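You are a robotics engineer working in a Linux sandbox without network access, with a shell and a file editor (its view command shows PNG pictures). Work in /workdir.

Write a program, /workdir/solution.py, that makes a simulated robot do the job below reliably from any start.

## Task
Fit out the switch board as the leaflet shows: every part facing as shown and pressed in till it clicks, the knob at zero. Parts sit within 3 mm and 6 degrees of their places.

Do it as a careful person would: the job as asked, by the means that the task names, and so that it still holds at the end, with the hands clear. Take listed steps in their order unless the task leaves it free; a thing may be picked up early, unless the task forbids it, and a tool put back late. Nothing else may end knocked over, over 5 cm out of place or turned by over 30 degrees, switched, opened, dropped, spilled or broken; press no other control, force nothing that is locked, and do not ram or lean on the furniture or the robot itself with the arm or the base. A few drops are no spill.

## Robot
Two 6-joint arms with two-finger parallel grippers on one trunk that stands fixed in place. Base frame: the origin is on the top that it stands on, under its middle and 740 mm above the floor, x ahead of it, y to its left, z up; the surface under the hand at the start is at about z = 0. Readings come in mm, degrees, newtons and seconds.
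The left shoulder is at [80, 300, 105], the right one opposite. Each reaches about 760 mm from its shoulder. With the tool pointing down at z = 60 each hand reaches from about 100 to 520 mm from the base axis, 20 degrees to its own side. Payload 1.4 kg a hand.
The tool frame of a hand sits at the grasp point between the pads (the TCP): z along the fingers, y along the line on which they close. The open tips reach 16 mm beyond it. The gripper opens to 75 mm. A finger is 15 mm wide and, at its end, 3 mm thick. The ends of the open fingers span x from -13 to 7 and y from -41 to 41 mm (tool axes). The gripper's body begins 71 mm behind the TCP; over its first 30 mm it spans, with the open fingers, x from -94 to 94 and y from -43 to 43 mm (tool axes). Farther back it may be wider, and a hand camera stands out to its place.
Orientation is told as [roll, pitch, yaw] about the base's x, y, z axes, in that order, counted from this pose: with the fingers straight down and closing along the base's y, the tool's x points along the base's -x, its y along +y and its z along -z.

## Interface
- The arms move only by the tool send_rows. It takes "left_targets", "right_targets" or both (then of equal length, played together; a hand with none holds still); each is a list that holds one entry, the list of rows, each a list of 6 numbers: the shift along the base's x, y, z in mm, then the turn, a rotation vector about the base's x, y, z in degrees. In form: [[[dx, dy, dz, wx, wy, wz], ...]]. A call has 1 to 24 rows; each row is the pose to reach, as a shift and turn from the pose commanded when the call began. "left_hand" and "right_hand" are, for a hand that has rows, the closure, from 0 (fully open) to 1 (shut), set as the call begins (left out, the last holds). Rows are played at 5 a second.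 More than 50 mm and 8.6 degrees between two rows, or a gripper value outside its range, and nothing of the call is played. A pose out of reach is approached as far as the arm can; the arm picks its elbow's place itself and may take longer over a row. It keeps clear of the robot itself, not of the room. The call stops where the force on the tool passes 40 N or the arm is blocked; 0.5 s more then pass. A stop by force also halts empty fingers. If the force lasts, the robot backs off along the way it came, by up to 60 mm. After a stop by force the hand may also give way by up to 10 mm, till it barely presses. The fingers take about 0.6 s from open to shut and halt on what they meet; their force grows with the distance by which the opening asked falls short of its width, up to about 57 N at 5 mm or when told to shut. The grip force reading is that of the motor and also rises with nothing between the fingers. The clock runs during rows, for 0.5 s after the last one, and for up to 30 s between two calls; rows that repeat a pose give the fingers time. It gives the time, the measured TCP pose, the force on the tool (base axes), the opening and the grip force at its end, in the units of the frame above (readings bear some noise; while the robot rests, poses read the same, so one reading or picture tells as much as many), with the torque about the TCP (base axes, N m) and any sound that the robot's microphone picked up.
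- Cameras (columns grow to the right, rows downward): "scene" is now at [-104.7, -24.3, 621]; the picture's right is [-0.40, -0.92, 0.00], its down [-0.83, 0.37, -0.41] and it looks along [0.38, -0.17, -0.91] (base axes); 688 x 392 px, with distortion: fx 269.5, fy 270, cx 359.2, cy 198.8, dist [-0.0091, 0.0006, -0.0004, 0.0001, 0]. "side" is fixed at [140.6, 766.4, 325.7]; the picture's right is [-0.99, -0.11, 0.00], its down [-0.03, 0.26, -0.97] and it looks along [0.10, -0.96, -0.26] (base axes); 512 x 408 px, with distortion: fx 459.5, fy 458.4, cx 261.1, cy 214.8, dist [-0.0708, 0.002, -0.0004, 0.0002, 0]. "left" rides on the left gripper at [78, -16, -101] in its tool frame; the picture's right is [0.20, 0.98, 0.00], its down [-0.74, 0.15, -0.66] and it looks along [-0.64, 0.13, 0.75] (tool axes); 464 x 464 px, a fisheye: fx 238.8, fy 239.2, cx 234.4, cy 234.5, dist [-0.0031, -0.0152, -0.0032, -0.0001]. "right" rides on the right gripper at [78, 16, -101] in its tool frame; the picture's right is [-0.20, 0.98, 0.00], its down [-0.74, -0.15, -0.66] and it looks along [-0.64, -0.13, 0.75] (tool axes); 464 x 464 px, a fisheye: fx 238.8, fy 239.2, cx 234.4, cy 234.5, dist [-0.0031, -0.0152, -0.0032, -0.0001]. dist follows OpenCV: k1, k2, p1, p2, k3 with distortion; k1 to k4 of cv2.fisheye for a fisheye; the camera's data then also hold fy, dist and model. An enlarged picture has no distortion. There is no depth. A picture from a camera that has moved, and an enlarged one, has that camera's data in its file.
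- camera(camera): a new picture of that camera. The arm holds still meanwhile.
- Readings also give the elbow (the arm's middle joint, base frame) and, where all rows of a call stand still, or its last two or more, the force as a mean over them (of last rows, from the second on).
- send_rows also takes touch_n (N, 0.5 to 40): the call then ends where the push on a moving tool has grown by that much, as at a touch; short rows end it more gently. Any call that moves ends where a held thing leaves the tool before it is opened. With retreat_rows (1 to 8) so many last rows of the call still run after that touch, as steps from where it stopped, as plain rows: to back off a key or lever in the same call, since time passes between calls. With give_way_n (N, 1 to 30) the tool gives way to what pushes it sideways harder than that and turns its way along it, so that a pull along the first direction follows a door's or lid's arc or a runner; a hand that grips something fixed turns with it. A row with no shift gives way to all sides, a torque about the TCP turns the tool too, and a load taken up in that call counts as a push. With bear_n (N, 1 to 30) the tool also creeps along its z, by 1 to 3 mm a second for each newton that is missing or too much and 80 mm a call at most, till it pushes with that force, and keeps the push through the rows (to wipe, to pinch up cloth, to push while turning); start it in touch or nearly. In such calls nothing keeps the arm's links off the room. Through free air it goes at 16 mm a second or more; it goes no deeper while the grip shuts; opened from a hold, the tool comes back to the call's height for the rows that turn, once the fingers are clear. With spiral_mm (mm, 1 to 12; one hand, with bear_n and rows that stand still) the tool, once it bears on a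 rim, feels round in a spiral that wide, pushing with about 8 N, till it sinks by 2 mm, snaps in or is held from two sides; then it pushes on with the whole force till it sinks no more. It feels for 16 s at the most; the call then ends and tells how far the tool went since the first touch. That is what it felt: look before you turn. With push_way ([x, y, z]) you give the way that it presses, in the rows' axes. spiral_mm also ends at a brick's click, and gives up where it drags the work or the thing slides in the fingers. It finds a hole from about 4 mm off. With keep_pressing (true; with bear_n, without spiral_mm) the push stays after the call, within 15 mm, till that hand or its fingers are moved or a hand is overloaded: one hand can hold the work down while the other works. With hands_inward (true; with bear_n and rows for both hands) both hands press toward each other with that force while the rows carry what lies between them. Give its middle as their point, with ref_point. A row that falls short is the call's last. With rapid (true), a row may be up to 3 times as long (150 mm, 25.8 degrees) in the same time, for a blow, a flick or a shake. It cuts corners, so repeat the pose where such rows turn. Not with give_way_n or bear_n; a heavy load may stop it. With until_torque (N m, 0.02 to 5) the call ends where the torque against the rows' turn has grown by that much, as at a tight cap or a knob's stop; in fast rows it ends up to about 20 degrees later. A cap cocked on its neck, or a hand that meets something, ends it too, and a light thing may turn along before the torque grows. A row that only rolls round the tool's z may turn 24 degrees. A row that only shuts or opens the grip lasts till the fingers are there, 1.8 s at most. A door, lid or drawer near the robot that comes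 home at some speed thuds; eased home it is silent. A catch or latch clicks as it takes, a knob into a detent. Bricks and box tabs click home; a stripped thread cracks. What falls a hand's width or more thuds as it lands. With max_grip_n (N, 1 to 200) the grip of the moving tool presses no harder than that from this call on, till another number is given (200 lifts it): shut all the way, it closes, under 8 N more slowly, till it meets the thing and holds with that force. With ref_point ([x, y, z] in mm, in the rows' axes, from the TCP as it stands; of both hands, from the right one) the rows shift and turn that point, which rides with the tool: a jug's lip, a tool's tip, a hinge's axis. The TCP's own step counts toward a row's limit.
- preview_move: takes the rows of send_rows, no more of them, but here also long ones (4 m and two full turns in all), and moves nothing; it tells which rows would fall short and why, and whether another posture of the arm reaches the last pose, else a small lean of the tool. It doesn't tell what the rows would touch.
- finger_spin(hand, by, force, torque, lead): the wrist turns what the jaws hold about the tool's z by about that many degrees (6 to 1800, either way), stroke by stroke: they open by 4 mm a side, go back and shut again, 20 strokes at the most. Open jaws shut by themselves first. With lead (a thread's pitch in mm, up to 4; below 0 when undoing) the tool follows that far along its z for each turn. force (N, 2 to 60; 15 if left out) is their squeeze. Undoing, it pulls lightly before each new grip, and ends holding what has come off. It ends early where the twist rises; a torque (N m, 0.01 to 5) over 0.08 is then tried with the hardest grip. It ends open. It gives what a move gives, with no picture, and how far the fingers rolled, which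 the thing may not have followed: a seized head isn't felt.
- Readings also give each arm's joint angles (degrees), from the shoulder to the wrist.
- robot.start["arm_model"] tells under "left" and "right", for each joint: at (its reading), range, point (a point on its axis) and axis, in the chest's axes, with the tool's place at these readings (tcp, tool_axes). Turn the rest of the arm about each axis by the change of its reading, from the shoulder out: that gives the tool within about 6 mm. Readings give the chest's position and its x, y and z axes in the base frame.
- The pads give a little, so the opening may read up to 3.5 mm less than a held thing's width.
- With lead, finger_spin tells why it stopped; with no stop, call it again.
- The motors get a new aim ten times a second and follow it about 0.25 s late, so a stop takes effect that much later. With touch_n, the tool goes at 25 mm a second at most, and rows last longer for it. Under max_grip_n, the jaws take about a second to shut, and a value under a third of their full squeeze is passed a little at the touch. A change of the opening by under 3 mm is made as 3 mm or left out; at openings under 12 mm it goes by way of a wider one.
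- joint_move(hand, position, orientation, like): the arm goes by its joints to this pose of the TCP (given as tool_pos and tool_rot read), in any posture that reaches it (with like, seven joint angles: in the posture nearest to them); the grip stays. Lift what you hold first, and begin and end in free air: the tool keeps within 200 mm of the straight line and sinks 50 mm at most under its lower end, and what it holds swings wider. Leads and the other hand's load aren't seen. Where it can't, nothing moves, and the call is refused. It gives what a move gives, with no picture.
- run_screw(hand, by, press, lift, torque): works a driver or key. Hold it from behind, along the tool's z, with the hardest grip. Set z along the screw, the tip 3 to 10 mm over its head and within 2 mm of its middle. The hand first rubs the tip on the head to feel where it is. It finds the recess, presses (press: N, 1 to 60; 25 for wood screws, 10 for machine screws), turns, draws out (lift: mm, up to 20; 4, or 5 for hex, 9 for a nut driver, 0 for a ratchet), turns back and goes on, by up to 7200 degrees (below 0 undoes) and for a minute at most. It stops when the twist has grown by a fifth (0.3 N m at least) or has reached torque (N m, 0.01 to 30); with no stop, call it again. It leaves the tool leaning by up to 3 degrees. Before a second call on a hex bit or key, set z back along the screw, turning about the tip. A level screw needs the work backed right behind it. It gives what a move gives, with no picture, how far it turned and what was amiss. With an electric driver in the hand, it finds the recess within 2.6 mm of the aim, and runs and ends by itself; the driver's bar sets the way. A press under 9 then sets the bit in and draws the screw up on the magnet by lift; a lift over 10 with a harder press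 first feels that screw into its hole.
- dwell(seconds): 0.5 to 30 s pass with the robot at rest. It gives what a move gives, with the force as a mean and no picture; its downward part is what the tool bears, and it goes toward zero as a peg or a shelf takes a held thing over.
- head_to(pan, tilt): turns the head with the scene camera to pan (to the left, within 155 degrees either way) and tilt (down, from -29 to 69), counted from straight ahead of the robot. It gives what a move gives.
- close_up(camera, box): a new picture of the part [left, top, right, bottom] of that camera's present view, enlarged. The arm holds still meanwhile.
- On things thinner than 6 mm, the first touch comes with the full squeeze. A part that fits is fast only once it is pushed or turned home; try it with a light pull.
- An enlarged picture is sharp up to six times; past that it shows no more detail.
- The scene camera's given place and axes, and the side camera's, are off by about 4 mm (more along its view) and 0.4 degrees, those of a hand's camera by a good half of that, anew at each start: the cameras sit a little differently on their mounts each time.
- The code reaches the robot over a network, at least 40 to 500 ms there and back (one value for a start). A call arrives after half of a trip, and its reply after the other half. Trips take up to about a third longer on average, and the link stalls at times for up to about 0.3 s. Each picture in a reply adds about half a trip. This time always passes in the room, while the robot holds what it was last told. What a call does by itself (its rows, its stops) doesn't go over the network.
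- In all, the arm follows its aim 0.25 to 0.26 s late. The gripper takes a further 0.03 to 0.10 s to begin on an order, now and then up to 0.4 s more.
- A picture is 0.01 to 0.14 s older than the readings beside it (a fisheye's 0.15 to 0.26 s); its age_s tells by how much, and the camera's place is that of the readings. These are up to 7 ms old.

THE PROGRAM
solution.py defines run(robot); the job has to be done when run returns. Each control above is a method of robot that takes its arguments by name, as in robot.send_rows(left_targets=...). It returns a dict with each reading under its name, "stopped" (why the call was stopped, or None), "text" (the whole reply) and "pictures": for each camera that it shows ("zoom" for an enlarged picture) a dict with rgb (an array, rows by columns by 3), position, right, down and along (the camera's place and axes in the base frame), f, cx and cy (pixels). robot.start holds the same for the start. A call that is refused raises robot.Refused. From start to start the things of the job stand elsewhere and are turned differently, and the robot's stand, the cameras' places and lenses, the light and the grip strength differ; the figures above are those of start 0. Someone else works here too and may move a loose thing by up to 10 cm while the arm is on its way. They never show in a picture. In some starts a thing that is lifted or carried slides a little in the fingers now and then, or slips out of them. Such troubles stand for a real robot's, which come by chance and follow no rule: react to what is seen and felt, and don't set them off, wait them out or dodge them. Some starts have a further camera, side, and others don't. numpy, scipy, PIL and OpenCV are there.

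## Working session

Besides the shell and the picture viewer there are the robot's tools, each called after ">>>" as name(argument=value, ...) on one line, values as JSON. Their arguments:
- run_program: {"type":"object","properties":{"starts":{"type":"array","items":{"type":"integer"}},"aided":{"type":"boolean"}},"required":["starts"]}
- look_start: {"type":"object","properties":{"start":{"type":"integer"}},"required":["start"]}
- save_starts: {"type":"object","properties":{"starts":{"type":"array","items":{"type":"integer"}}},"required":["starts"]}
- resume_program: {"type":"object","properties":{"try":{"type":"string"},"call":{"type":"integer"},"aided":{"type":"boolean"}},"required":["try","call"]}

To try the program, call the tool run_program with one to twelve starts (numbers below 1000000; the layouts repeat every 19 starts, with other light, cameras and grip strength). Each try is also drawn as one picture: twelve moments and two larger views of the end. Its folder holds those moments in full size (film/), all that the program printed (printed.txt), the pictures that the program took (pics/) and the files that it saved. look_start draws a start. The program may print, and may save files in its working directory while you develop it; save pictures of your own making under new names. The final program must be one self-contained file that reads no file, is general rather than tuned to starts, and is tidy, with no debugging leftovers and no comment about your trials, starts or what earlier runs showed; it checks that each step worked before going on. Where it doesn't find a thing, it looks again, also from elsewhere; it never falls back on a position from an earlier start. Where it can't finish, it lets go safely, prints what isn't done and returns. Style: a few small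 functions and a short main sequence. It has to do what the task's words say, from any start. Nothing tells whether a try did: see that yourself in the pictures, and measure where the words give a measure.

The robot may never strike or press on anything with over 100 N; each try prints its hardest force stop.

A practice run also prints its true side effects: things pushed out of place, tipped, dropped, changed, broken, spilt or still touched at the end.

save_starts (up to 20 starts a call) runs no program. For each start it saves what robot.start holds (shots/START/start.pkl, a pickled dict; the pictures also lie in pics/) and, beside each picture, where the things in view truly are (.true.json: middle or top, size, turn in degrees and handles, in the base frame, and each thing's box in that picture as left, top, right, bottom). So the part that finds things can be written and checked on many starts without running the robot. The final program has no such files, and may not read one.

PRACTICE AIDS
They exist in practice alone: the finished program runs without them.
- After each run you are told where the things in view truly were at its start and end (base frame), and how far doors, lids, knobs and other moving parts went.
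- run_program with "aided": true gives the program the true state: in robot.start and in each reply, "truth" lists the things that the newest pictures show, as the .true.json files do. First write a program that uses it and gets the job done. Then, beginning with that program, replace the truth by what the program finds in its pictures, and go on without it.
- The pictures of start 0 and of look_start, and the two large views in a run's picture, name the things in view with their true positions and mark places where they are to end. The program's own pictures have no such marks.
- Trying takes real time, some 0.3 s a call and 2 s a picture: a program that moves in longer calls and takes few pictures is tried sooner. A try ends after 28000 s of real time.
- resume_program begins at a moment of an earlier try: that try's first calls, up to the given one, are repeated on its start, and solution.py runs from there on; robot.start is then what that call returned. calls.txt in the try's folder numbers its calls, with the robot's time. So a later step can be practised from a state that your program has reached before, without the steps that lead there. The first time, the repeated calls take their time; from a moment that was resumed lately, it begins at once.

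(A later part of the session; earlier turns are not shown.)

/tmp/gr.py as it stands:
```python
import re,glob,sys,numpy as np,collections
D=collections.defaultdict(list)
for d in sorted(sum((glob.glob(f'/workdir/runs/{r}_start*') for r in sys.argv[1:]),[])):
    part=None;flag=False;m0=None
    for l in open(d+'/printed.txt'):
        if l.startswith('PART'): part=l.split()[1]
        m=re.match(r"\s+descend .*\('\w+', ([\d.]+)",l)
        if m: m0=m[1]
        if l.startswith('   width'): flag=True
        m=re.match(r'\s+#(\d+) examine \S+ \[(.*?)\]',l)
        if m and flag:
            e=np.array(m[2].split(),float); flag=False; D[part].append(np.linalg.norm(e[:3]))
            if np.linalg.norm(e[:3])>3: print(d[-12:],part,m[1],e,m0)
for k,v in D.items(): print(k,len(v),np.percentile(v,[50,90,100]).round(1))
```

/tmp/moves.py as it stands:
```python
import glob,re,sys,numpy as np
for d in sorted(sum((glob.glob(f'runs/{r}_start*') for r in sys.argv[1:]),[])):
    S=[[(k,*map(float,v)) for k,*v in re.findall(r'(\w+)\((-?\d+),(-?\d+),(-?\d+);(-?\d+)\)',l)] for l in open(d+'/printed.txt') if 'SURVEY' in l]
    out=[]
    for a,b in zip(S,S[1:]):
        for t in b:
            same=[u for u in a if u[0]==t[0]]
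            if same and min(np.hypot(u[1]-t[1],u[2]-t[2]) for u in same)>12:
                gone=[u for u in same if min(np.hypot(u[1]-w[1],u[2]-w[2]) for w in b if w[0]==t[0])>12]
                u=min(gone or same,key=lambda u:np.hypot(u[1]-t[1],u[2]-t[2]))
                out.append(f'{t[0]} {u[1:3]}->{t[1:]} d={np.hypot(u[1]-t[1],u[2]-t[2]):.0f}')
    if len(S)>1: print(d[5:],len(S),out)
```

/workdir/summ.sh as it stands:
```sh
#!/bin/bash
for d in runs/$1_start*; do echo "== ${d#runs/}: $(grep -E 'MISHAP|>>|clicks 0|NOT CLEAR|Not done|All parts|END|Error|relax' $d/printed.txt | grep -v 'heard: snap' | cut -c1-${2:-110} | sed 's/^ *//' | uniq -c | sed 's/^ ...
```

>>> run_program(starts=[256,258,276,304,306,307,310,311,314,317,321,322])

```text
start 256: the program ran to its end; ended at 1063 s after 692 calls; force stops 0; side effects: none; picture: runs/029_start256/film.png
truly, at the start (base frame, mm): surface box middle [340.0, 30.0, 19.0], turned -90.0 degrees; switch module middle [440.0, 383.0, 23.0], turned -90.0 degrees; switch module middle [440.0, 339.0, 23.0], turned -90.0 degrees; switch module middle [440.0, 295.0, 23.0], turned -90.0 degrees; switch module middle [440.0, 251.0, 23.0], turned -90.0 degrees; switch module middle [440.0, 207.0, 23.0], turned -90.0 degrees; fan regulator module middle [360.0, 251.0, 26.0], turned -90.0 degrees; socket module middle [360.0, 375.0, 21.0], turned -90.0 degrees; fuse module middle [280.0, 341.0, 21.0], turned -90.0 degrees; pilot lamp module middle [280.0, 385.0, 22.0], turned -90.0 degrees; geyser switch module middle [360.0, 313.0, 23.0], turned -90.0 degrees; cover plate middle [337.0, -252.0, 28.0], turned -99.0 degrees; regulator knob middle [454.0, -272.0, 13.0], turned -99.0 degrees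; fuse carrier middle [280.0, 295.0, 21.0], turned -90.0 degrees; night lamp middle [280.0, 225.0, 32.0], turned -90.0 degrees; module tray middle [360.0, 295.0, 11.0], turned -90.0 degrees
truly, at the end (base frame, mm): surface box middle [340.0, 31.0, 19.0], turned -90.0 degrees; switch module middle [306.0, -25.0, 33.0], turned -90.0 degrees; switch module middle [374.0, 20.0, 33.0], turned -90.0 degrees; switch module middle [374.0, 42.0, 33.0], turned -90.0 degrees; switch module middle [374.0, 65.0, 33.0], turned -90.0 degrees; switch module middle [374.0, 87.0, 33.0], turned -90.0 degrees; fan regulator module middle [374.0, -14.0, 36.0], turned -89.0 degrees; socket module middle [306.0, 8.0, 31.0], turned -90.0 degrees; fuse module middle [306.0, 87.0, 31.0], turned -90.0 degrees; pilot lamp module middle [306.0, 65.0, 32.0], turned -90.0 degrees; geyser switch module middle [306.0, 42.0, 33.0], turned -90.0 degrees; cover plate middle [340.0, 31.0, 42.0], turned -90.0 degrees; regulator knob middle [374.0, -14.0, 56.0], turned -88.0 degrees; fuse carrier middle [306.0, 87.0, 49.0], turned -90.0 degrees; night lamp middle [306.0, 8.0, 58.0], turned -88.0 degrees; module tray middle [360.0, 295.0, 11.0], turned -90.0 degrees
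                                                                                                                                                                                                                                                                                                                                                                                                                                                                                                                                                                                                                                                                                                                                                                                                                                                                                                                                                                                                                                                                                                                                                                                                                                                                                                                                                                                                                                                                                                                                                                                                                                                                                                                                                                                                                                                                                                                                                                                                                                                                                                                                                                                                                                                                                                                                                                                                                                                                                                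                                                                                                  .

start 258: the program ran to its end; ended at 1006 s after 608 calls; force stops 0; side effects: none; picture: runs/029_start258/film.png
truly, at the start (base frame, mm): surface box middle [333.0, -3.0, 19.0], turned -93.0 degrees; switch module middle [390.0, 333.0, 23.0], turned -90.0 degrees; switch module middle [390.0, 289.0, 23.0], turned -90.0 degrees; switch module middle [390.0, 245.0, 23.0], turned -90.0 degrees; switch module middle [390.0, 201.0, 23.0], turned -90.0 degrees; switch module middle [390.0, 157.0, 23.0], turned -90.0 degrees; fan regulator module middle [310.0, 201.0, 26.0], turned -90.0 degrees; socket module middle [310.0, 325.0, 21.0], turned -90.0 degrees; fuse module middle [230.0, 291.0, 21.0], turned -90.0 degrees; pilot lamp module middle [230.0, 335.0, 22.0], turned -90.0 degrees; geyser switch module middle [310.0, 263.0, 23.0], turned -90.0 degrees; cover plate middle [302.0, -291.0, 28.0], turned -89.0 degrees; regulator knob middle [420.0, -290.0, 13.0], turned -89.0 degrees; fuse carrier middle [230.0, 245.0, 21.0], turned -90.0 degrees; night lamp middle [230.0, 175.0, 32.0], turned -90.0 degrees; cover plate tray middle [322.0, -291.0, 12.0], turned -89.0 degrees
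truly, at the end (base frame, mm): surface box middle [332.0, -5.0, 19.0], turned -93.0 degrees; switch module middle [295.0, -59.0, 33.0], turned -93.0 degrees; switch module middle [366.0, -18.0, 33.0], turned -93.0 degrees; switch module middle [367.0, 5.0, 33.0], turned -93.0 degrees; switch module middle [368.0, 27.0, 33.0], turned -93.0 degrees; switch module middle [369.0, 50.0, 33.0], turned -93.0 degrees; fan regulator module middle [364.0, -52.0, 36.0], turned -92.0 degrees; socket module middle [297.0, -25.0, 31.0], turned -93.0 degrees; fuse module middle [302.0, 53.0, 31.0], turned -92.0 degrees; pilot lamp module middle [300.0, 31.0, 32.0], turned -93.0 degrees; geyser switch module middle [299.0, 8.0, 33.0], turned -93.0 degrees; cover plate middle [332.0, -5.0, 42.0], turned -93.0 degrees; regulator knob middle [364.0, -52.0, 56.0], turned -93.0 degrees; fuse carrier middle [302.0, 53.0, 48.0], turned -92.0 degrees; night lamp middle [297.0, -25.0, 58.0], turned -93.0 degrees; cover plate tray middle [322.0, -291.0, 12.0], turned -89.0 degrees
                                                                                                                                                                                                                                                                                                                                                                                                                                                                                                                                                                                                                                                                                                                                                                                                                                                                                                                                                                                                                                                                                                                                                                                                                                                                                                                                                                           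                                                                                                                                                                                                                                                                                                                                                                                                                                                                                                                                                                                                                                                                                                                                                                                                                                                                                                                                                                                                                                                                                                                                                                                                                       .

start 276: the program ran to its end; ended at 1092 s after 778 calls; force stops 0; side effects: none; picture: runs/029_start276/film.png
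truly, at the start (base frame, mm): surface box middle [319.0, -191.0, 19.0], turned -92.0 degrees; switch module middle [390.0, 183.0, 23.0], turned -90.0 degrees; switch module middle [390.0, 139.0, 23.0], turned -90.0 degrees; switch module middle [390.0, 95.0, 23.0], turned -90.0 degrees; switch module middle [390.0, 51.0, 23.0], turned -90.0 degrees; switch module middle [390.0, 7.0, 23.0], turned -90.0 degrees; fan regulator module middle [310.0, 51.0, 26.0], turned -90.0 degrees; socket module middle [310.0, 175.0, 21.0], turned -90.0 degrees; fuse module middle [230.0, 141.0, 21.0], turned -90.0 degrees; pilot lamp module middle [230.0, 185.0, 22.0], turned -90.0 degrees; geyser switch module middle [310.0, 113.0, 23.0], turned -90.0 degrees; cover plate middle [288.0, -486.0, 28.0], turned -84.0 degrees; regulator knob middle [406.0, -472.0, 13.0], turned -84.0 degrees; fuse carrier middle [230.0, 95.0, 21.0], turned -90.0 degrees; night lamp middle [230.0, 25.0, 32.0], turned -90.0 degrees; switch board leaflet middle [581.0, -178.0, 133.0], turned -88.0 degrees
truly, at the end (base frame, mm): surface box middle [319.0, -190.0, 19.0], turned -92.0 degrees; switch module middle [283.0, -245.0, 33.0], turned -92.0 degrees; switch module middle [353.0, -202.0, 33.0], turned -92.0 degrees; switch module middle [353.0, -180.0, 33.0], turned -92.0 degrees; switch module middle [354.0, -157.0, 33.0], turned -92.0 degrees; switch module middle [355.0, -135.0, 33.0], turned -92.0 degrees; fan regulator module middle [351.0, -236.0, 36.0], turned -92.0 degrees; socket module middle [284.0, -211.0, 31.0], turned -92.0 degrees; fuse module middle [287.0, -133.0, 31.0], turned -91.0 degrees; pilot lamp module middle [286.0, -155.0, 32.0], turned -92.0 degrees; geyser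 switch module middle [285.0, -178.0, 33.0], turned -92.0 degrees; cover plate middle [319.0, -190.0, 42.0], turned -92.0 degrees; regulator knob middle [351.0, -236.0, 56.0], turned -92.0 degrees; fuse carrier middle [287.0, -133.0, 48.0], turned -91.0 degrees; night lamp middle [284.0, -211.0, 58.0], turned -93.0 degrees; cover plate tray middle [308.0, -483.0, 12.0], turned -84.0 degrees
                                                                                                                                                                                                                                                                                                                                                                                                                                                                                                                                                                                                                                                                                                                                                                                                                                                                                                                                                                                                                                                                                                                                                                                                                                                                                                                                                                                                                                                                                                                                                                                                                                                                                                                                                                                                                                                                                                                                                                                                                                                                                      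                                                                                                                                                                                                                                                                                                                                                                                                                                                                                                            .

start 304: the program ran to its end; ended at 1179 s after 846 calls; force stops 0; side effects: none; picture: runs/029_start304/film.png
truly, at the start (base frame, mm): surface box middle [304.0, -138.0, 19.0], turned -93.0 degrees; switch module middle [390.0, 233.0, 23.0], turned -90.0 degrees; switch module middle [390.0, 189.0, 23.0], turned -90.0 degrees; switch module middle [390.0, 145.0, 23.0], turned -90.0 degrees; switch module middle [390.0, 101.0, 23.0], turned -90.0 degrees; switch module middle [390.0, 57.0, 23.0], turned -90.0 degrees; fan regulator module middle [310.0, 101.0, 26.0], turned -90.0 degrees; socket module middle [310.0, 225.0, 21.0], turned -90.0 degrees; fuse module middle [230.0, 191.0, 21.0], turned -90.0 degrees; pilot lamp module middle [230.0, 235.0, 22.0], turned -90.0 degrees; geyser switch module middle [310.0, 163.0, 23.0], turned -90.0 degrees; cover plate middle [290.0, -394.0, 28.0], turned -86.0 degrees; regulator knob middle [408.0, -386.0, 13.0], turned -86.0 degrees; fuse carrier middle [230.0, 145.0, 21.0], turned -90.0 degrees; night lamp middle [230.0, 75.0, 32.0], turned -90.0 degrees; cover plate tray middle [310.0, -392.0, 12.0], turned -86.0 degrees
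truly, at the end (base frame, mm): surface box middle [308.0, -137.0, 19.0], turned -92.0 degrees; switch module middle [271.0, -192.0, 33.0], turned -92.0 degrees; switch module middle [341.0, -150.0, 33.0], turned -92.0 degrees; switch module middle [342.0, -128.0, 33.0], turned -92.0 degrees; switch module middle [343.0, -105.0, 33.0], turned -92.0 degrees; switch module middle [344.0, -83.0, 33.0], turned -92.0 degrees; fan regulator module middle [340.0, -184.0, 36.0], turned -93.0 degrees; socket module middle [273.0, -158.0, 31.0], turned -92.0 degrees; fuse module middle [276.0, -80.0, 31.0], turned -93.0 degrees; pilot lamp module middle [275.0, -102.0, 32.0], turned -92.0 degrees; geyser switch module middle [274.0, -125.0, 33.0], turned -92.0 degrees; cover plate middle [308.0, -137.0, 42.0], turned -92.0 degrees; regulator knob middle [340.0, -184.0, 56.0], turned -92.0 degrees; fuse carrier middle [276.0, -80.0, 48.0], turned -92.0 degrees; night lamp middle [273.0, -158.0, 58.0], turned -92.0 degrees; cover plate tray middle [310.0, -392.0, 12.0], turned -86.0 degrees
                                                                                                                                                                                                                                                                                                                                                                                                                                                                                                                                                                                                                                                                                                                                                                                                                                                                                                                                                                                                                                                                                                                                                                                                                                                                                                                                                    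                                                                                                                                                                                                                                                                                                                                                                                                                                                                                                                                                                                                                                                                                                                                                                                                                                                                                                                                                                                                                                                                                                                                                                                                                                              .

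start 306: the program ran to its end; ended at 1134 s after 746 calls; force stops 0; side effects: none; picture: runs/029_start306/film.png
truly, at the start (base frame, mm): surface box middle [385.0, -76.0, 19.0], turned -49.0 degrees; switch module middle [182.0, 228.0, 23.0], turned -45.0 degrees; switch module middle [213.0, 197.0, 23.0], turned -45.0 degrees; switch module middle [244.0, 166.0, 23.0], turned -45.0 degrees; switch module middle [275.0, 135.0, 23.0], turned -45.0 degrees; switch module middle [306.0, 104.0, 23.0], turned -45.0 degrees; fan regulator module middle [218.0, 78.0, 26.0], turned -45.0 degrees; socket module middle [131.0, 166.0, 21.0], turned -45.0 degrees; fuse module middle [98.0, 86.0, 21.0], turned -45.0 degrees; pilot lamp module middle [67.0, 117.0, 22.0], turned -45.0 degrees; geyser switch module middle [175.0, 122.0, 23.0], turned -45.0 degrees; cover plate middle [568.0, -304.0, 28.0], turned -39.0 degrees; regulator knob middle [643.0, -213.0, 13.0], turned -39.0 degrees; fuse carrier middle [131.0, 53.0, 21.0], turned -45.0 degrees; night lamp middle [180.0, 4.0, 32.0], turned -45.0 degrees; cover plate tray middle [580.0, -289.0, 12.0], turned -39.0 degrees
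truly, at the end (base frame, mm): surface box middle [386.0, -75.0, 19.0], turned -50.0 degrees; switch module middle [397.0, -140.0, 33.0], turned -50.0 degrees; switch module middle [420.0, -62.0, 33.0], turned -50.0 degrees; switch module middle [405.0, -44.0, 33.0], turned -50.0 degrees; switch module middle [391.0, -27.0, 33.0], turned -50.0 degrees; switch module middle [376.0, -10.0, 33.0], turned -50.0 degrees; fan regulator module middle [441.0, -87.0, 36.0], turned -49.0 degrees; socket module middle [375.0, -114.0, 31.0], turned -49.0 degrees; fuse module middle [324.0, -54.0, 31.0], turned -50.0 degrees; pilot lamp module middle [339.0, -71.0, 32.0], turned -50.0 degrees; geyser switch module middle [353.0, -88.0, 33.0], turned -50.0 degrees; cover plate middle [386.0, -75.0, 42.0], turned -50.0 degrees; regulator knob middle [441.0, -87.0, 56.0], turned -50.0 degrees; fuse carrier middle [324.0, -54.0, 48.0], turned -50.0 degrees; night lamp middle [375.0, -114.0, 58.0], turned -50.0 degrees; module tray middle [187.0, 109.0, 11.0], turned -45.0 degrees
                                                                                                                                                                                                                                                                                                                                                                                                                                                                                                                                                                                                                                                                                                                                                                                                                                                                                                                                                                                                                                                                                                                                                                                                                                                                                                                                                                   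                                                                                                                                                                                                                                                                                                                                                                                                                                                                                                                                                                                                                                                                                                                                                                                                                                                                                                                                                                                                                                                                                                                                                                                                                               .

start 307: the program ran to its end; ended at 870 s after 613 calls; force stops 0; side effects: none; picture: runs/029_start307/film.png
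truly, at the start (base frame, mm): surface box middle [356.0, 5.0, 19.0], turned -90.0 degrees; switch module middle [440.0, 383.0, 23.0], turned -90.0 degrees; switch module middle [440.0, 339.0, 23.0], turned -90.0 degrees; switch module middle [440.0, 295.0, 23.0], turned -90.0 degrees; switch module middle [440.0, 251.0, 23.0], turned -90.0 degrees; switch module middle [440.0, 207.0, 23.0], turned -90.0 degrees; fan regulator module middle [360.0, 251.0, 26.0], turned -90.0 degrees; socket module middle [360.0, 375.0, 21.0], turned -90.0 degrees; fuse module middle [280.0, 341.0, 21.0], turned -90.0 degrees; pilot lamp module middle [280.0, 385.0, 22.0], turned -90.0 degrees; geyser switch module middle [360.0, 313.0, 23.0], turned -90.0 degrees; cover plate middle [342.0, -269.0, 28.0], turned -91.0 degrees; regulator knob middle [460.0, -271.0, 13.0], turned -91.0 degrees; fuse carrier middle [280.0, 295.0, 21.0], turned -90.0 degrees; night lamp middle [280.0, 225.0, 32.0], turned -90.0 degrees; module tray middle [360.0, 295.0, 11.0], turned -90.0 degrees
truly, at the end (base frame, mm): surface box middle [355.0, 6.0, 19.0], turned -89.0 degrees; switch module middle [322.0, -51.0, 33.0], turned -89.0 degrees; switch module middle [390.0, -5.0, 33.0], turned -89.0 degrees; switch module middle [389.0, 17.0, 33.0], turned -89.0 degrees; switch module middle [389.0, 40.0, 33.0], turned -89.0 degrees; switch module middle [389.0, 62.0, 33.0], turned -89.0 degrees; fan regulator module middle [390.0, -39.0, 36.0], turned -90.0 degrees; socket module middle [322.0, -17.0, 31.0], turned -90.0 degrees; fuse module middle [321.0, 61.0, 31.0], turned -89.0 degrees; pilot lamp module middle [321.0, 39.0, 32.0], turned -89.0 degrees; geyser switch module middle [321.0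, 16.0, 33.0], turned -89.0 degrees; cover plate middle [355.0, 6.0, 42.0], turned -90.0 degrees; regulator knob middle [390.0, -39.0, 56.0], turned -89.0 degrees; fuse carrier middle [321.0, 61.0, 48.0], turned -90.0 degrees; night lamp middle [322.0, -17.0, 58.0], turned -89.0 degrees; module tray middle [360.0, 295.0, 11.0], turned -90.0 degrees
                                                                                                                                                                                                                                                                                                                                                                                                                                                                                                                                                                                                                                                                                                                                                                                                                                                                                                                                                                                                                                                                                                                                                                                                                                                                                                                                                                                                                                                                                                                                                                                                                                                                                                                                                                                                                                                                                                                                                                                                                                                                                                                                 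                                                                                                                                                                                                                                                                                                                                                                                                                                                                 .

start 310: the program ran to its end; ended at 1192 s after 729 calls; force stops 0; side effects: none; picture: runs/029_start310/film.png
truly, at the start (base frame, mm): surface box middle [374.0, -118.0, 19.0], turned -89.0 degrees; switch module middle [445.0, 235.0, 23.0], turned -90.0 degrees; switch module middle [445.0, 191.0, 23.0], turned -90.0 degrees; switch module middle [445.0, 147.0, 23.0], turned -90.0 degrees; switch module middle [445.0, 103.0, 23.0], turned -90.0 degrees; switch module middle [445.0, 59.0, 23.0], turned -90.0 degrees; fan regulator module middle [365.0, 103.0, 26.0], turned -90.0 degrees; socket module middle [365.0, 227.0, 21.0], turned -90.0 degrees; fuse module middle [285.0, 193.0, 21.0], turned -90.0 degrees; pilot lamp module middle [285.0, 237.0, 22.0], turned -90.0 degrees; geyser switch module middle [365.0, 165.0, 23.0], turned -90.0 degrees; cover plate middle [325.0, -388.0, 28.0], turned -85.0 degrees; regulator knob middle [443.0, -378.0, 13.0], turned -85.0 degrees; fuse carrier middle [285.0, 147.0, 21.0], turned -90.0 degrees; night lamp middle [285.0, 77.0, 32.0], turned -90.0 degrees; cover plate tray middle [345.0, -386.0, 12.0], turned -85.0 degrees
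truly, at the end (base frame, mm): surface box middle [374.0, -118.0, 19.0], turned -88.0 degrees; switch module middle [342.0, -175.0, 33.0], turned -89.0 degrees; switch module middle [409.0, -128.0, 33.0], turned -88.0 degrees; switch module middle [408.0, -106.0, 33.0], turned -88.0 degrees; switch module middle [408.0, -83.0, 33.0], turned -88.0 degrees; switch module middle [407.0, -61.0, 33.0], turned -88.0 degrees; fan regulator module middle [410.0, -162.0, 36.0], turned -89.0 degrees; socket module middle [341.0, -141.0, 31.0], turned -89.0 degrees; fuse module middle [339.0, -63.0, 31.0], turned -88.0 degrees; pilot lamp module middle [340.0, -85.0, 32.0], turned -88.0 degrees; geyser switch module middle [340.0, -108.0, 33.0], turned -88.0 degrees; cover plate middle [374.0, -118.0, 42.0], turned -88.0 degrees; regulator knob middle [410.0, -162.0, 56.0], turned -88.0 degrees; fuse carrier middle [339.0, -63.0, 49.0], turned -90.0 degrees; night lamp middle [341.0, -141.0, 58.0], turned -89.0 degrees; cover plate tray middle [345.0, -386.0, 12.0], turned -85.0 degrees
                                                                                                                                                                                                                                                                                                                                                                                                                                                                                                                                                                                                                                                                                                                                                                                                                                                                                                                                                                                                                                                                                                                                                                                                                                                                                                                                                      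                                                                                                                                                                                                                                                                                                                                                                                                                                                                                                                                                                                                                                                                                                                                                                                                                                                                                                                                                                                                                                                                                                                                                                                                                                            .

start 311: the program ran to its end; ended at 834 s after 549 calls; force stops 0; side effects: none; picture: runs/029_start311/film.png
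truly, at the start (base frame, mm): surface box middle [340.0, -20.0, 19.0], turned -90.0 degrees; switch module middle [440.0, 333.0, 23.0], turned -90.0 degrees; switch module middle [440.0, 289.0, 23.0], turned -90.0 degrees; switch module middle [440.0, 245.0, 23.0], turned -90.0 degrees; switch module middle [440.0, 201.0, 23.0], turned -90.0 degrees; switch module middle [440.0, 157.0, 23.0], turned -90.0 degrees; fan regulator module middle [360.0, 201.0, 26.0], turned -90.0 degrees; socket module middle [360.0, 325.0, 21.0], turned -90.0 degrees; fuse module middle [280.0, 291.0, 21.0], turned -90.0 degrees; pilot lamp module middle [280.0, 335.0, 22.0], turned -90.0 degrees; geyser switch module middle [360.0, 263.0, 23.0], turned -90.0 degrees; cover plate middle [347.0, -334.0, 28.0], turned -91.0 degrees; regulator knob middle [465.0, -335.0, 13.0], turned -91.0 degrees; fuse carrier middle [280.0, 245.0, 21.0], turned -90.0 degrees; night lamp middle [280.0, 175.0, 32.0], turned -90.0 degrees; module tray middle [360.0, 245.0, 11.0], turned -90.0 degrees
truly, at the end (base frame, mm): surface box middle [341.0, -19.0, 19.0], turned -90.0 degrees; switch module middle [307.0, -75.0, 33.0], turned -90.0 degrees; switch module middle [375.0, -30.0, 33.0], turned -90.0 degrees; switch module middle [375.0, -7.0, 33.0], turned -90.0 degrees; switch module middle [375.0, 15.0, 33.0], turned -90.0 degrees; switch module middle [375.0, 38.0, 33.0], turned -90.0 degrees; fan regulator module middle [375.0, -64.0, 36.0], turned -89.0 degrees; socket module middle [307.0, -41.0, 31.0], turned -90.0 degrees; fuse module middle [307.0, 37.0, 31.0], turned -90.0 degrees; pilot lamp module middle [307.0, 15.0, 32.0], turned -90.0 degrees; geyser switch module middle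 [307.0, -8.0, 33.0], turned -90.0 degrees; cover plate middle [341.0, -19.0, 42.0], turned -90.0 degrees; regulator knob middle [375.0, -64.0, 56.0], turned -89.0 degrees; fuse carrier middle [307.0, 37.0, 48.0], turned -89.0 degrees; night lamp middle [307.0, -41.0, 58.0], turned -90.0 degrees; cover plate tray middle [367.0, -334.0, 12.0], turned -91.0 degrees
                                                                                                                                                                                                                                                                                                                                                                                                                                                                                                                                                                                                                                                                                                                                                                                                                                                                                                                                                                                                                                                                                                                                                                                                                                                                                                                                                                                                                                                                                                                                                                                                                                                                                                                                                                                                                                                                                                                                                                                                                                                                                                                  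                                                                                                                                                                                                                                                                                                                                                                                                                                                                                .

start 314: the program ran to its end; ended at 983 s after 706 calls; force stops 0; side effects: none; picture: runs/029_start314/film.png
truly, at the start (base frame, mm): surface box middle [319.0, -191.0, 19.0], turned -92.0 degrees; switch module middle [390.0, 183.0, 23.0], turned -90.0 degrees; switch module middle [390.0, 139.0, 23.0], turned -90.0 degrees; switch module middle [390.0, 95.0, 23.0], turned -90.0 degrees; switch module middle [390.0, 51.0, 23.0], turned -90.0 degrees; switch module middle [390.0, 7.0, 23.0], turned -90.0 degrees; fan regulator module middle [310.0, 51.0, 26.0], turned -90.0 degrees; socket module middle [310.0, 175.0, 21.0], turned -90.0 degrees; fuse module middle [230.0, 141.0, 21.0], turned -90.0 degrees; pilot lamp module middle [230.0, 185.0, 22.0], turned -90.0 degrees; geyser switch module middle [310.0, 113.0, 23.0], turned -90.0 degrees; cover plate middle [288.0, -486.0, 28.0], turned -84.0 degrees; regulator knob middle [406.0, -472.0, 13.0], turned -84.0 degrees; fuse carrier middle [230.0, 95.0, 21.0], turned -90.0 degrees; night lamp middle [230.0, 25.0, 32.0], turned -90.0 degrees; switch board leaflet middle [581.0, -178.0, 133.0], turned -88.0 degrees
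truly, at the end (base frame, mm): surface box middle [319.0, -190.0, 19.0], turned -92.0 degrees; switch module middle [283.0, -245.0, 33.0], turned -92.0 degrees; switch module middle [353.0, -202.0, 33.0], turned -92.0 degrees; switch module middle [354.0, -180.0, 33.0], turned -92.0 degrees; switch module middle [355.0, -158.0, 33.0], turned -92.0 degrees; switch module middle [355.0, -135.0, 33.0], turned -92.0 degrees; fan regulator module middle [352.0, -236.0, 36.0], turned -92.0 degrees; socket module middle [285.0, -211.0, 31.0], turned -92.0 degrees; fuse module middle [287.0, -132.0, 31.0], turned -92.0 degrees; pilot lamp module middle [287.0, -155.0, 32.0], turned -92.0 degrees; geyser switch module middle [286.0, -177.0, 33.0], turned -92.0 degrees; cover plate middle [319.0, -190.0, 42.0], turned -92.0 degrees; regulator knob middle [352.0, -236.0, 56.0], turned -91.0 degrees; fuse carrier middle [288.0, -132.0, 48.0], turned -91.0 degrees; night lamp middle [285.0, -211.0, 58.0], turned -93.0 degrees; cover plate tray middle [308.0, -483.0, 12.0], turned -84.0 degrees
                                                                                                                                                                                                                                                                                                                                                                                                                                                                                                                                                                                                                                                                                                                                                                                                                                                                                                                                                                                                                                                                                                                                                                                                                                                                                                                                                 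                                                                                                                                                                                                                                                                                                                                                                                                                                                                                                                                                                                                                                                                                                                                                                                                                                                                                                                                                                                                                                                                                                                                                                                                                                                 .

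start 317: the program ran to its end; ended at 1153 s after 773 calls; force stops 0; side effects: none; picture: runs/029_start317/film.png
truly, at the start (base frame, mm): surface box middle [340.0, -120.0, 19.0], turned -90.0 degrees; switch module middle [440.0, 233.0, 23.0], turned -90.0 degrees; switch module middle [440.0, 189.0, 23.0], turned -90.0 degrees; switch module middle [440.0, 145.0, 23.0], turned -90.0 degrees; switch module middle [440.0, 101.0, 23.0], turned -90.0 degrees; switch module middle [440.0, 57.0, 23.0], turned -90.0 degrees; fan regulator module middle [360.0, 101.0, 26.0], turned -90.0 degrees; socket module middle [360.0, 225.0, 21.0], turned -90.0 degrees; fuse module middle [280.0, 191.0, 21.0], turned -90.0 degrees; pilot lamp module middle [280.0, 235.0, 22.0], turned -90.0 degrees; geyser switch module middle [360.0, 163.0, 23.0], turned -90.0 degrees; cover plate middle [347.0, -391.0, 28.0], turned -80.0 degrees; regulator knob middle [464.0, -371.0, 13.0], turned -80.0 degrees; fuse carrier middle [280.0, 145.0, 21.0], turned -90.0 degrees; night lamp middle [280.0, 75.0, 32.0], turned -90.0 degrees; cover plate tray middle [367.0, -388.0, 12.0], turned -80.0 degrees
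truly, at the end (base frame, mm): surface box middle [350.0, -119.0, 19.0], turned -89.0 degrees; switch module middle [316.0, -175.0, 33.0], turned -89.0 degrees; switch module middle [384.0, -130.0, 33.0], turned -89.0 degrees; switch module middle [384.0, -107.0, 33.0], turned -89.0 degrees; switch module middle [384.0, -85.0, 33.0], turned -89.0 degrees; switch module middle [383.0, -62.0, 33.0], turned -89.0 degrees; fan regulator module middle [384.0, -163.0, 36.0], turned -89.0 degrees; socket module middle [316.0, -142.0, 31.0], turned -89.0 degrees; fuse module middle [315.0, -63.0, 31.0], turned -89.0 degrees; pilot lamp module middle [316.0, -85.0, 32.0], turned -89.0 degrees; geyser switch module middle [316.0, -108.0, 33.0], turned -89.0 degrees; cover plate middle [350.0, -119.0, 42.0], turned -89.0 degrees; regulator knob middle [384.0, -163.0, 56.0], turned -88.0 degrees; fuse carrier middle [315.0, -63.0, 49.0], turned -90.0 degrees; night lamp middle [316.0, -142.0, 58.0], turned -91.0 degrees; cover plate tray middle [367.0, -388.0, 12.0], turned -80.0 degrees
                                                                                                                                                                                                                                                                                                                                                                                                                                                                                                                                                                                                                                                                                                                                                                                                                                                                                                                                                                                                                                                                                                                                                                                                                                                                                                                                                      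                                                                                                                                                                                                                                                                                                                                                                                                                                                                                                                                                                                                                                                                                                                                                                                                                                                                                                                                                                                                                                                                                                                                                                                                                                            .

start 321: the program ran to its end; ended at 1498 s after 873 calls; force stops 0; side effects: none; picture: runs/029_start321/film.png
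truly, at the start (base frame, mm): surface box middle [360.0, -122.0, 19.0], turned -90.0 degrees; switch module middle [440.0, 233.0, 23.0], turned -90.0 degrees; switch module middle [440.0, 189.0, 23.0], turned -90.0 degrees; switch module middle [440.0, 145.0, 23.0], turned -90.0 degrees; switch module middle [440.0, 101.0, 23.0], turned -90.0 degrees; switch module middle [440.0, 57.0, 23.0], turned -90.0 degrees; fan regulator module middle [360.0, 101.0, 26.0], turned -90.0 degrees; socket module middle [360.0, 225.0, 21.0], turned -90.0 degrees; fuse module middle [280.0, 191.0, 21.0], turned -90.0 degrees; pilot lamp module middle [280.0, 235.0, 22.0], turned -90.0 degrees; geyser switch module middle [360.0, 163.0, 23.0], turned -90.0 degrees; cover plate middle [338.0, -424.0, 28.0], turned -97.0 degrees; regulator knob middle [455.0, -437.0, 13.0], turned -97.0 degrees; fuse carrier middle [280.0, 145.0, 21.0], turned -90.0 degrees; night lamp middle [280.0, 75.0, 32.0], turned -90.0 degrees; cover plate tray middle [358.0, -426.0, 12.0], turned -97.0 degrees
truly, at the end (base frame, mm): surface box middle [359.0, -121.0, 19.0], turned -90.0 degrees; switch module middle [325.0, -177.0, 33.0], turned -90.0 degrees; switch module middle [393.0, -132.0, 33.0], turned -90.0 degrees; switch module middle [393.0, -110.0, 33.0], turned -90.0 degrees; switch module middle [393.0, -87.0, 33.0], turned -90.0 degrees; switch module middle [393.0, -65.0, 33.0], turned -90.0 degrees; fan regulator module middle [393.0, -166.0, 36.0], turned -90.0 degrees; socket module middle [325.0, -144.0, 31.0], turned -90.0 degrees; fuse module middle [325.0, -65.0, 31.0], turned -90.0 degrees; pilot lamp module middle [325.0, -87.0, 32.0], turned -90.0 degrees; geyser switch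 module middle [325.0, -110.0, 33.0], turned -90.0 degrees; cover plate middle [359.0, -121.0, 42.0], turned -90.0 degrees; regulator knob middle [393.0, -166.0, 56.0], turned -88.0 degrees; fuse carrier middle [325.0, -65.0, 48.0], turned -92.0 degrees; night lamp middle [325.0, -144.0, 58.0], turned -91.0 degrees; cover plate tray middle [358.0, -426.0, 12.0], turned -97.0 degrees
                                                                                                                                                                                                                                                                                                                                                                                                                                                                                                                                                                                                                                                                                                                                                                                                                                                                                                                                                                                                                                                                                                                                                                                                                                                                                                                                                                                                                                                                                                                                                                                                                                                                                                                                                                                                                                                                                                                                                                                                                                                                                              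                                                                                                                                                                                                                                                                                                                                                                                                                                                                                                    .

start 322: the program ran to its end; ended at 1106 s after 744 calls; force stops 0; side effects: none; picture: runs/029_start322/film.png
truly, at the start (base frame, mm): surface box middle [381.0, -61.0, 19.0], turned -84.0 degrees; switch module middle [440.0, 283.0, 23.0], turned -90.0 degrees; switch module middle [440.0, 239.0, 23.0], turned -90.0 degrees; switch module middle [440.0, 195.0, 23.0], turned -90.0 degrees; switch module middle [440.0, 151.0, 23.0], turned -90.0 degrees; switch module middle [440.0, 107.0, 23.0], turned -90.0 degrees; fan regulator module middle [360.0, 151.0, 26.0], turned -90.0 degrees; socket module middle [360.0, 275.0, 21.0], turned -90.0 degrees; fuse module middle [280.0, 241.0, 21.0], turned -90.0 degrees; pilot lamp module middle [280.0, 285.0, 22.0], turned -90.0 degrees; geyser switch module middle [360.0, 213.0, 23.0], turned -90.0 degrees; cover plate middle [325.0, -362.0, 28.0], turned -77.0 degrees; regulator knob middle [440.0, -334.0, 13.0], turned -77.0 degrees; fuse carrier middle [280.0, 195.0, 21.0], turned -90.0 degrees; night lamp middle [280.0, 125.0, 32.0], turned -90.0 degrees; cover plate tray middle [345.0, -357.0, 12.0], turned -77.0 degrees
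truly, at the end (base frame, mm): surface box middle [381.0, -60.0, 19.0], turned -84.0 degrees; switch module middle [353.0, -120.0, 33.0], turned -84.0 degrees; switch module middle [416.0, -68.0, 33.0], turned -84.0 degrees; switch module middle [414.0, -46.0, 33.0], turned -84.0 degrees; switch module middle [411.0, -23.0, 33.0], turned -84.0 degrees; switch module middle [409.0, -1.0, 33.0], turned -84.0 degrees; fan regulator module middle [419.0, -102.0, 36.0], turned -84.0 degrees; socket module middle [349.0, -86.0, 31.0], turned -84.0 degrees; fuse module middle [341.0, -8.0, 31.0], turned -84.0 degrees; pilot lamp module middle [344.0, -30.0, 32.0], turned -84.0 degrees; geyser switch module middle [346.0, -53.0, 33.0], turned -84.0 degrees; cover plate middle [381.0, -60.0, 42.0], turned -85.0 degrees; regulator knob middle [419.0, -102.0, 56.0], turned -85.0 degrees; fuse carrier middle [341.0, -8.0, 49.0], turned -84.0 degrees; night lamp middle [349.0, -86.0, 58.0], turned -84.0 degrees; cover plate tray middle [345.0, -357.0, 12.0], turned -77.0 degrees
                                                                                                                                                                                                                                                                                                                                                                                                                                                                                                                                                                                                                                                                                                                                                                                                                                                                                                                                                                                                                                                                                                                                                                                                                                                                                                                                                                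                                                                                                                                                                                                                                                                                                                                                                                                                                                                                                                                                                                                                                                                                                                                                                                                                                                                                                                                                                                                                                                                                                                                                                                                                                  .
```

```bash
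cd /workdir && ./summ.sh 029 90 12; for d in runs/029_start*; do echo "$d: $(awk '/PART carrier/{f=1} f' $d/printed.txt | grep -E 'PART|LIGHT|press|snap|push [12]' | sed 's/PART \([a-z]*\).*/\1:/; s/.*push \([0-9]*\).*/\1/; s/.*snap.*/SNAP/' | tr -d ' ' | tr '\n' ' ')"; done; python3 /tmp/gr.py 029; python3 /tmp/moves.py 029
```

```text
== 029_start256: MISHAP 288.9 the switch isn't where it was|relax [ 3.1 -2.  33.4]|clicks 0 left 14 [ 0.8 -1.1  3.3]|MISHAP 912.2 the carrier doesn't click|All parts have clicked home.|END 1063.0|
== 029_start258: MISHAP 179.5 the switch isn't where it was|2 NOT CLEAR left|All parts have clicked home.|END 1006.3|
== 029_start276: All parts have clicked home.|END 1092.0|
== 029_start304: MISHAP 925.3 the cover lies on top of its place|All parts have clicked home.|END 1179.3|
== 029_start306: 10 NOT CLEAR left|>> 491.7 stopped in row 7 (right hand): the held thing left the tool; the commanded pos|relax [0.1 0.  0. ]|MISHAP 492.5 the socket slipped out of the fingers|All parts have clicked home.|END 1133.8|
== 029_start307: All parts have clicked home.|END 870.4|
== 029_start310: MISHAP 1008.5 the cover lies on top of its place|MISHAP 1031.9 the fingers missed the cover|All parts have clicked home.|END 1192.0|
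== 029_start311: relax [ 2.  -6.2 30.9]|All parts have clicked home.|END 833.9|
== 029_start314: All parts have clicked home.|END 983.2|
== 029_start317: relax [ 3.4  2.5 32.2]|MISHAP 333.5 the switch isn't where it was|relax [ 3.6  1.9 31.5]|clicks 0 right 14 [-0.1  0.6 -0.9]|MISHAP 666.2 the socket doesn't click|relax [ 3.9  1.8 31.7]|All parts have clicked home.|END 1153.1|
== 029_start321: MISHAP 186.9 the switch isn't where it was|>> 812.9 stopped in row 7 (right hand): the held thing left the tool; the commanded pos|relax [-0.7 -1.2  0.3]|MISHAP 813.8 the regulator slipped out of the fingers|relax [ 0.2 -0.4 27.3]|All parts have clicked home.|END 1497.7|
== 029_start322: All parts have clicked home.|END 1105.8|
runs/029_start256: carrier: LIGHT press 10 15 20 25 press 10 15 SNAP 20 knob: LIGHT press 10 15 20 SNAP 25 lamp: LIGHT press 10 15 SNAP 20 
runs/029_start258: carrier: 10 SNAP 15 knob: 10 SNAP 15 lamp: 10 15 SNAP 20 
runs/029_start276: carrier: 10 SNAP 15 knob: 10 15 SNAP 20 lamp: 10 15 SNAP 20 
runs/029_start304: carrier: 10 15 SNAP 20 knob: 10 SNAP 15 lamp: 10 SNAP 15 
runs/029_start306: carrier: 10 15 SNAP 20 knob: 10 15 SNAP 20 lamp: SNAP 10 
runs/029_start307: carrier: 10 15 SNAP 20 knob: 10 15 SNAP 20 lamp: 10 SNAP 15 
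runs/029_start310: carrier: 10 SNAP 15 knob: 10 15 SNAP 20 lamp: 10 SNAP 15 
runs/029_start311: carrier: 10 15 SNAP 20 knob: 10 SNAP 15 lamp: 10 SNAP 15 
runs/029_start314: carrier: 10 15 SNAP 20 knob: 10 SNAP 15 lamp: 10 SNAP 15 
runs/029_start317: carrier: LIGHT press 10 SNAP 15 knob: LIGHT press 10 15 20 25 SNAP lamp: LIGHT press 10 15 SNAP 20 
runs/029_start321: carrier: LIGHT press 10 15 20 25 SNAP knob: LIGHT press 10 15 SNAP 20 lamp: LIGHT press 10 SNAP 15 
runs/029_start322: carrier: LIGHT press 10 SNAP 15 knob: LIGHT press 10 15 SNAP 20 lamp: LIGHT press 10 15 SNAP 20 
029_start256 geyser 160 [ 1.01  0.91 -2.73 -0.8   0.42  0.57] 0.64
029_start276 geyser 187 [-2.42  0.61 -1.92 -0.77 -0.17 -0.04] 0.62
029_start304 geyser 188 [-0.85  0.16 -3.24  0.43 -0.23  0.36] 0.7
029_start304 cover 252 [ 9.57  0.16 -1.16  0.02 -0.15 -0.18] 0.64
029_start321 fuse 248 [-0.12  0.19  3.57 -0.26 -1.23  0.02] 0.8
switch 86 [0.7 1.5 2.6]
socket 17 [1.  1.5 2. ]
regulator 13 [0.8 1.3 1.3]
geyser 12 [1.8 3.1 3.4]
pilot 13 [0.7 1.2 1.9]
fuse 12 [0.9 2.5 3.6]
cover 13 [0.8 1.4 9.6]
carrier 12 [1.4 1.8 2.2]
knob 13 [1.3 2.1 2.8]
lamp 12 [1.5 2.3 2.4]
029_start256 2 []
029_start258 2 ['swi (388.0, 152.0)->(379.0, 171.0, 4.0, -83.0) d=21']
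029_start306 2 []
029_start317 2 ['swi (442.0, 150.0)->(423.0, 160.0, 4.0, -91.0) d=21', 'pil (283.0, 243.0)->(275.0, 234.0, 4.0, -90.0) d=12']
029_start321 3 ['swi (436.0, 60.0)->(451.0, 56.0, 4.0, -82.0) d=16', 'reg (356.0, 104.0)->(360.0, 83.0, 4.0, -85.0) d=21']
```

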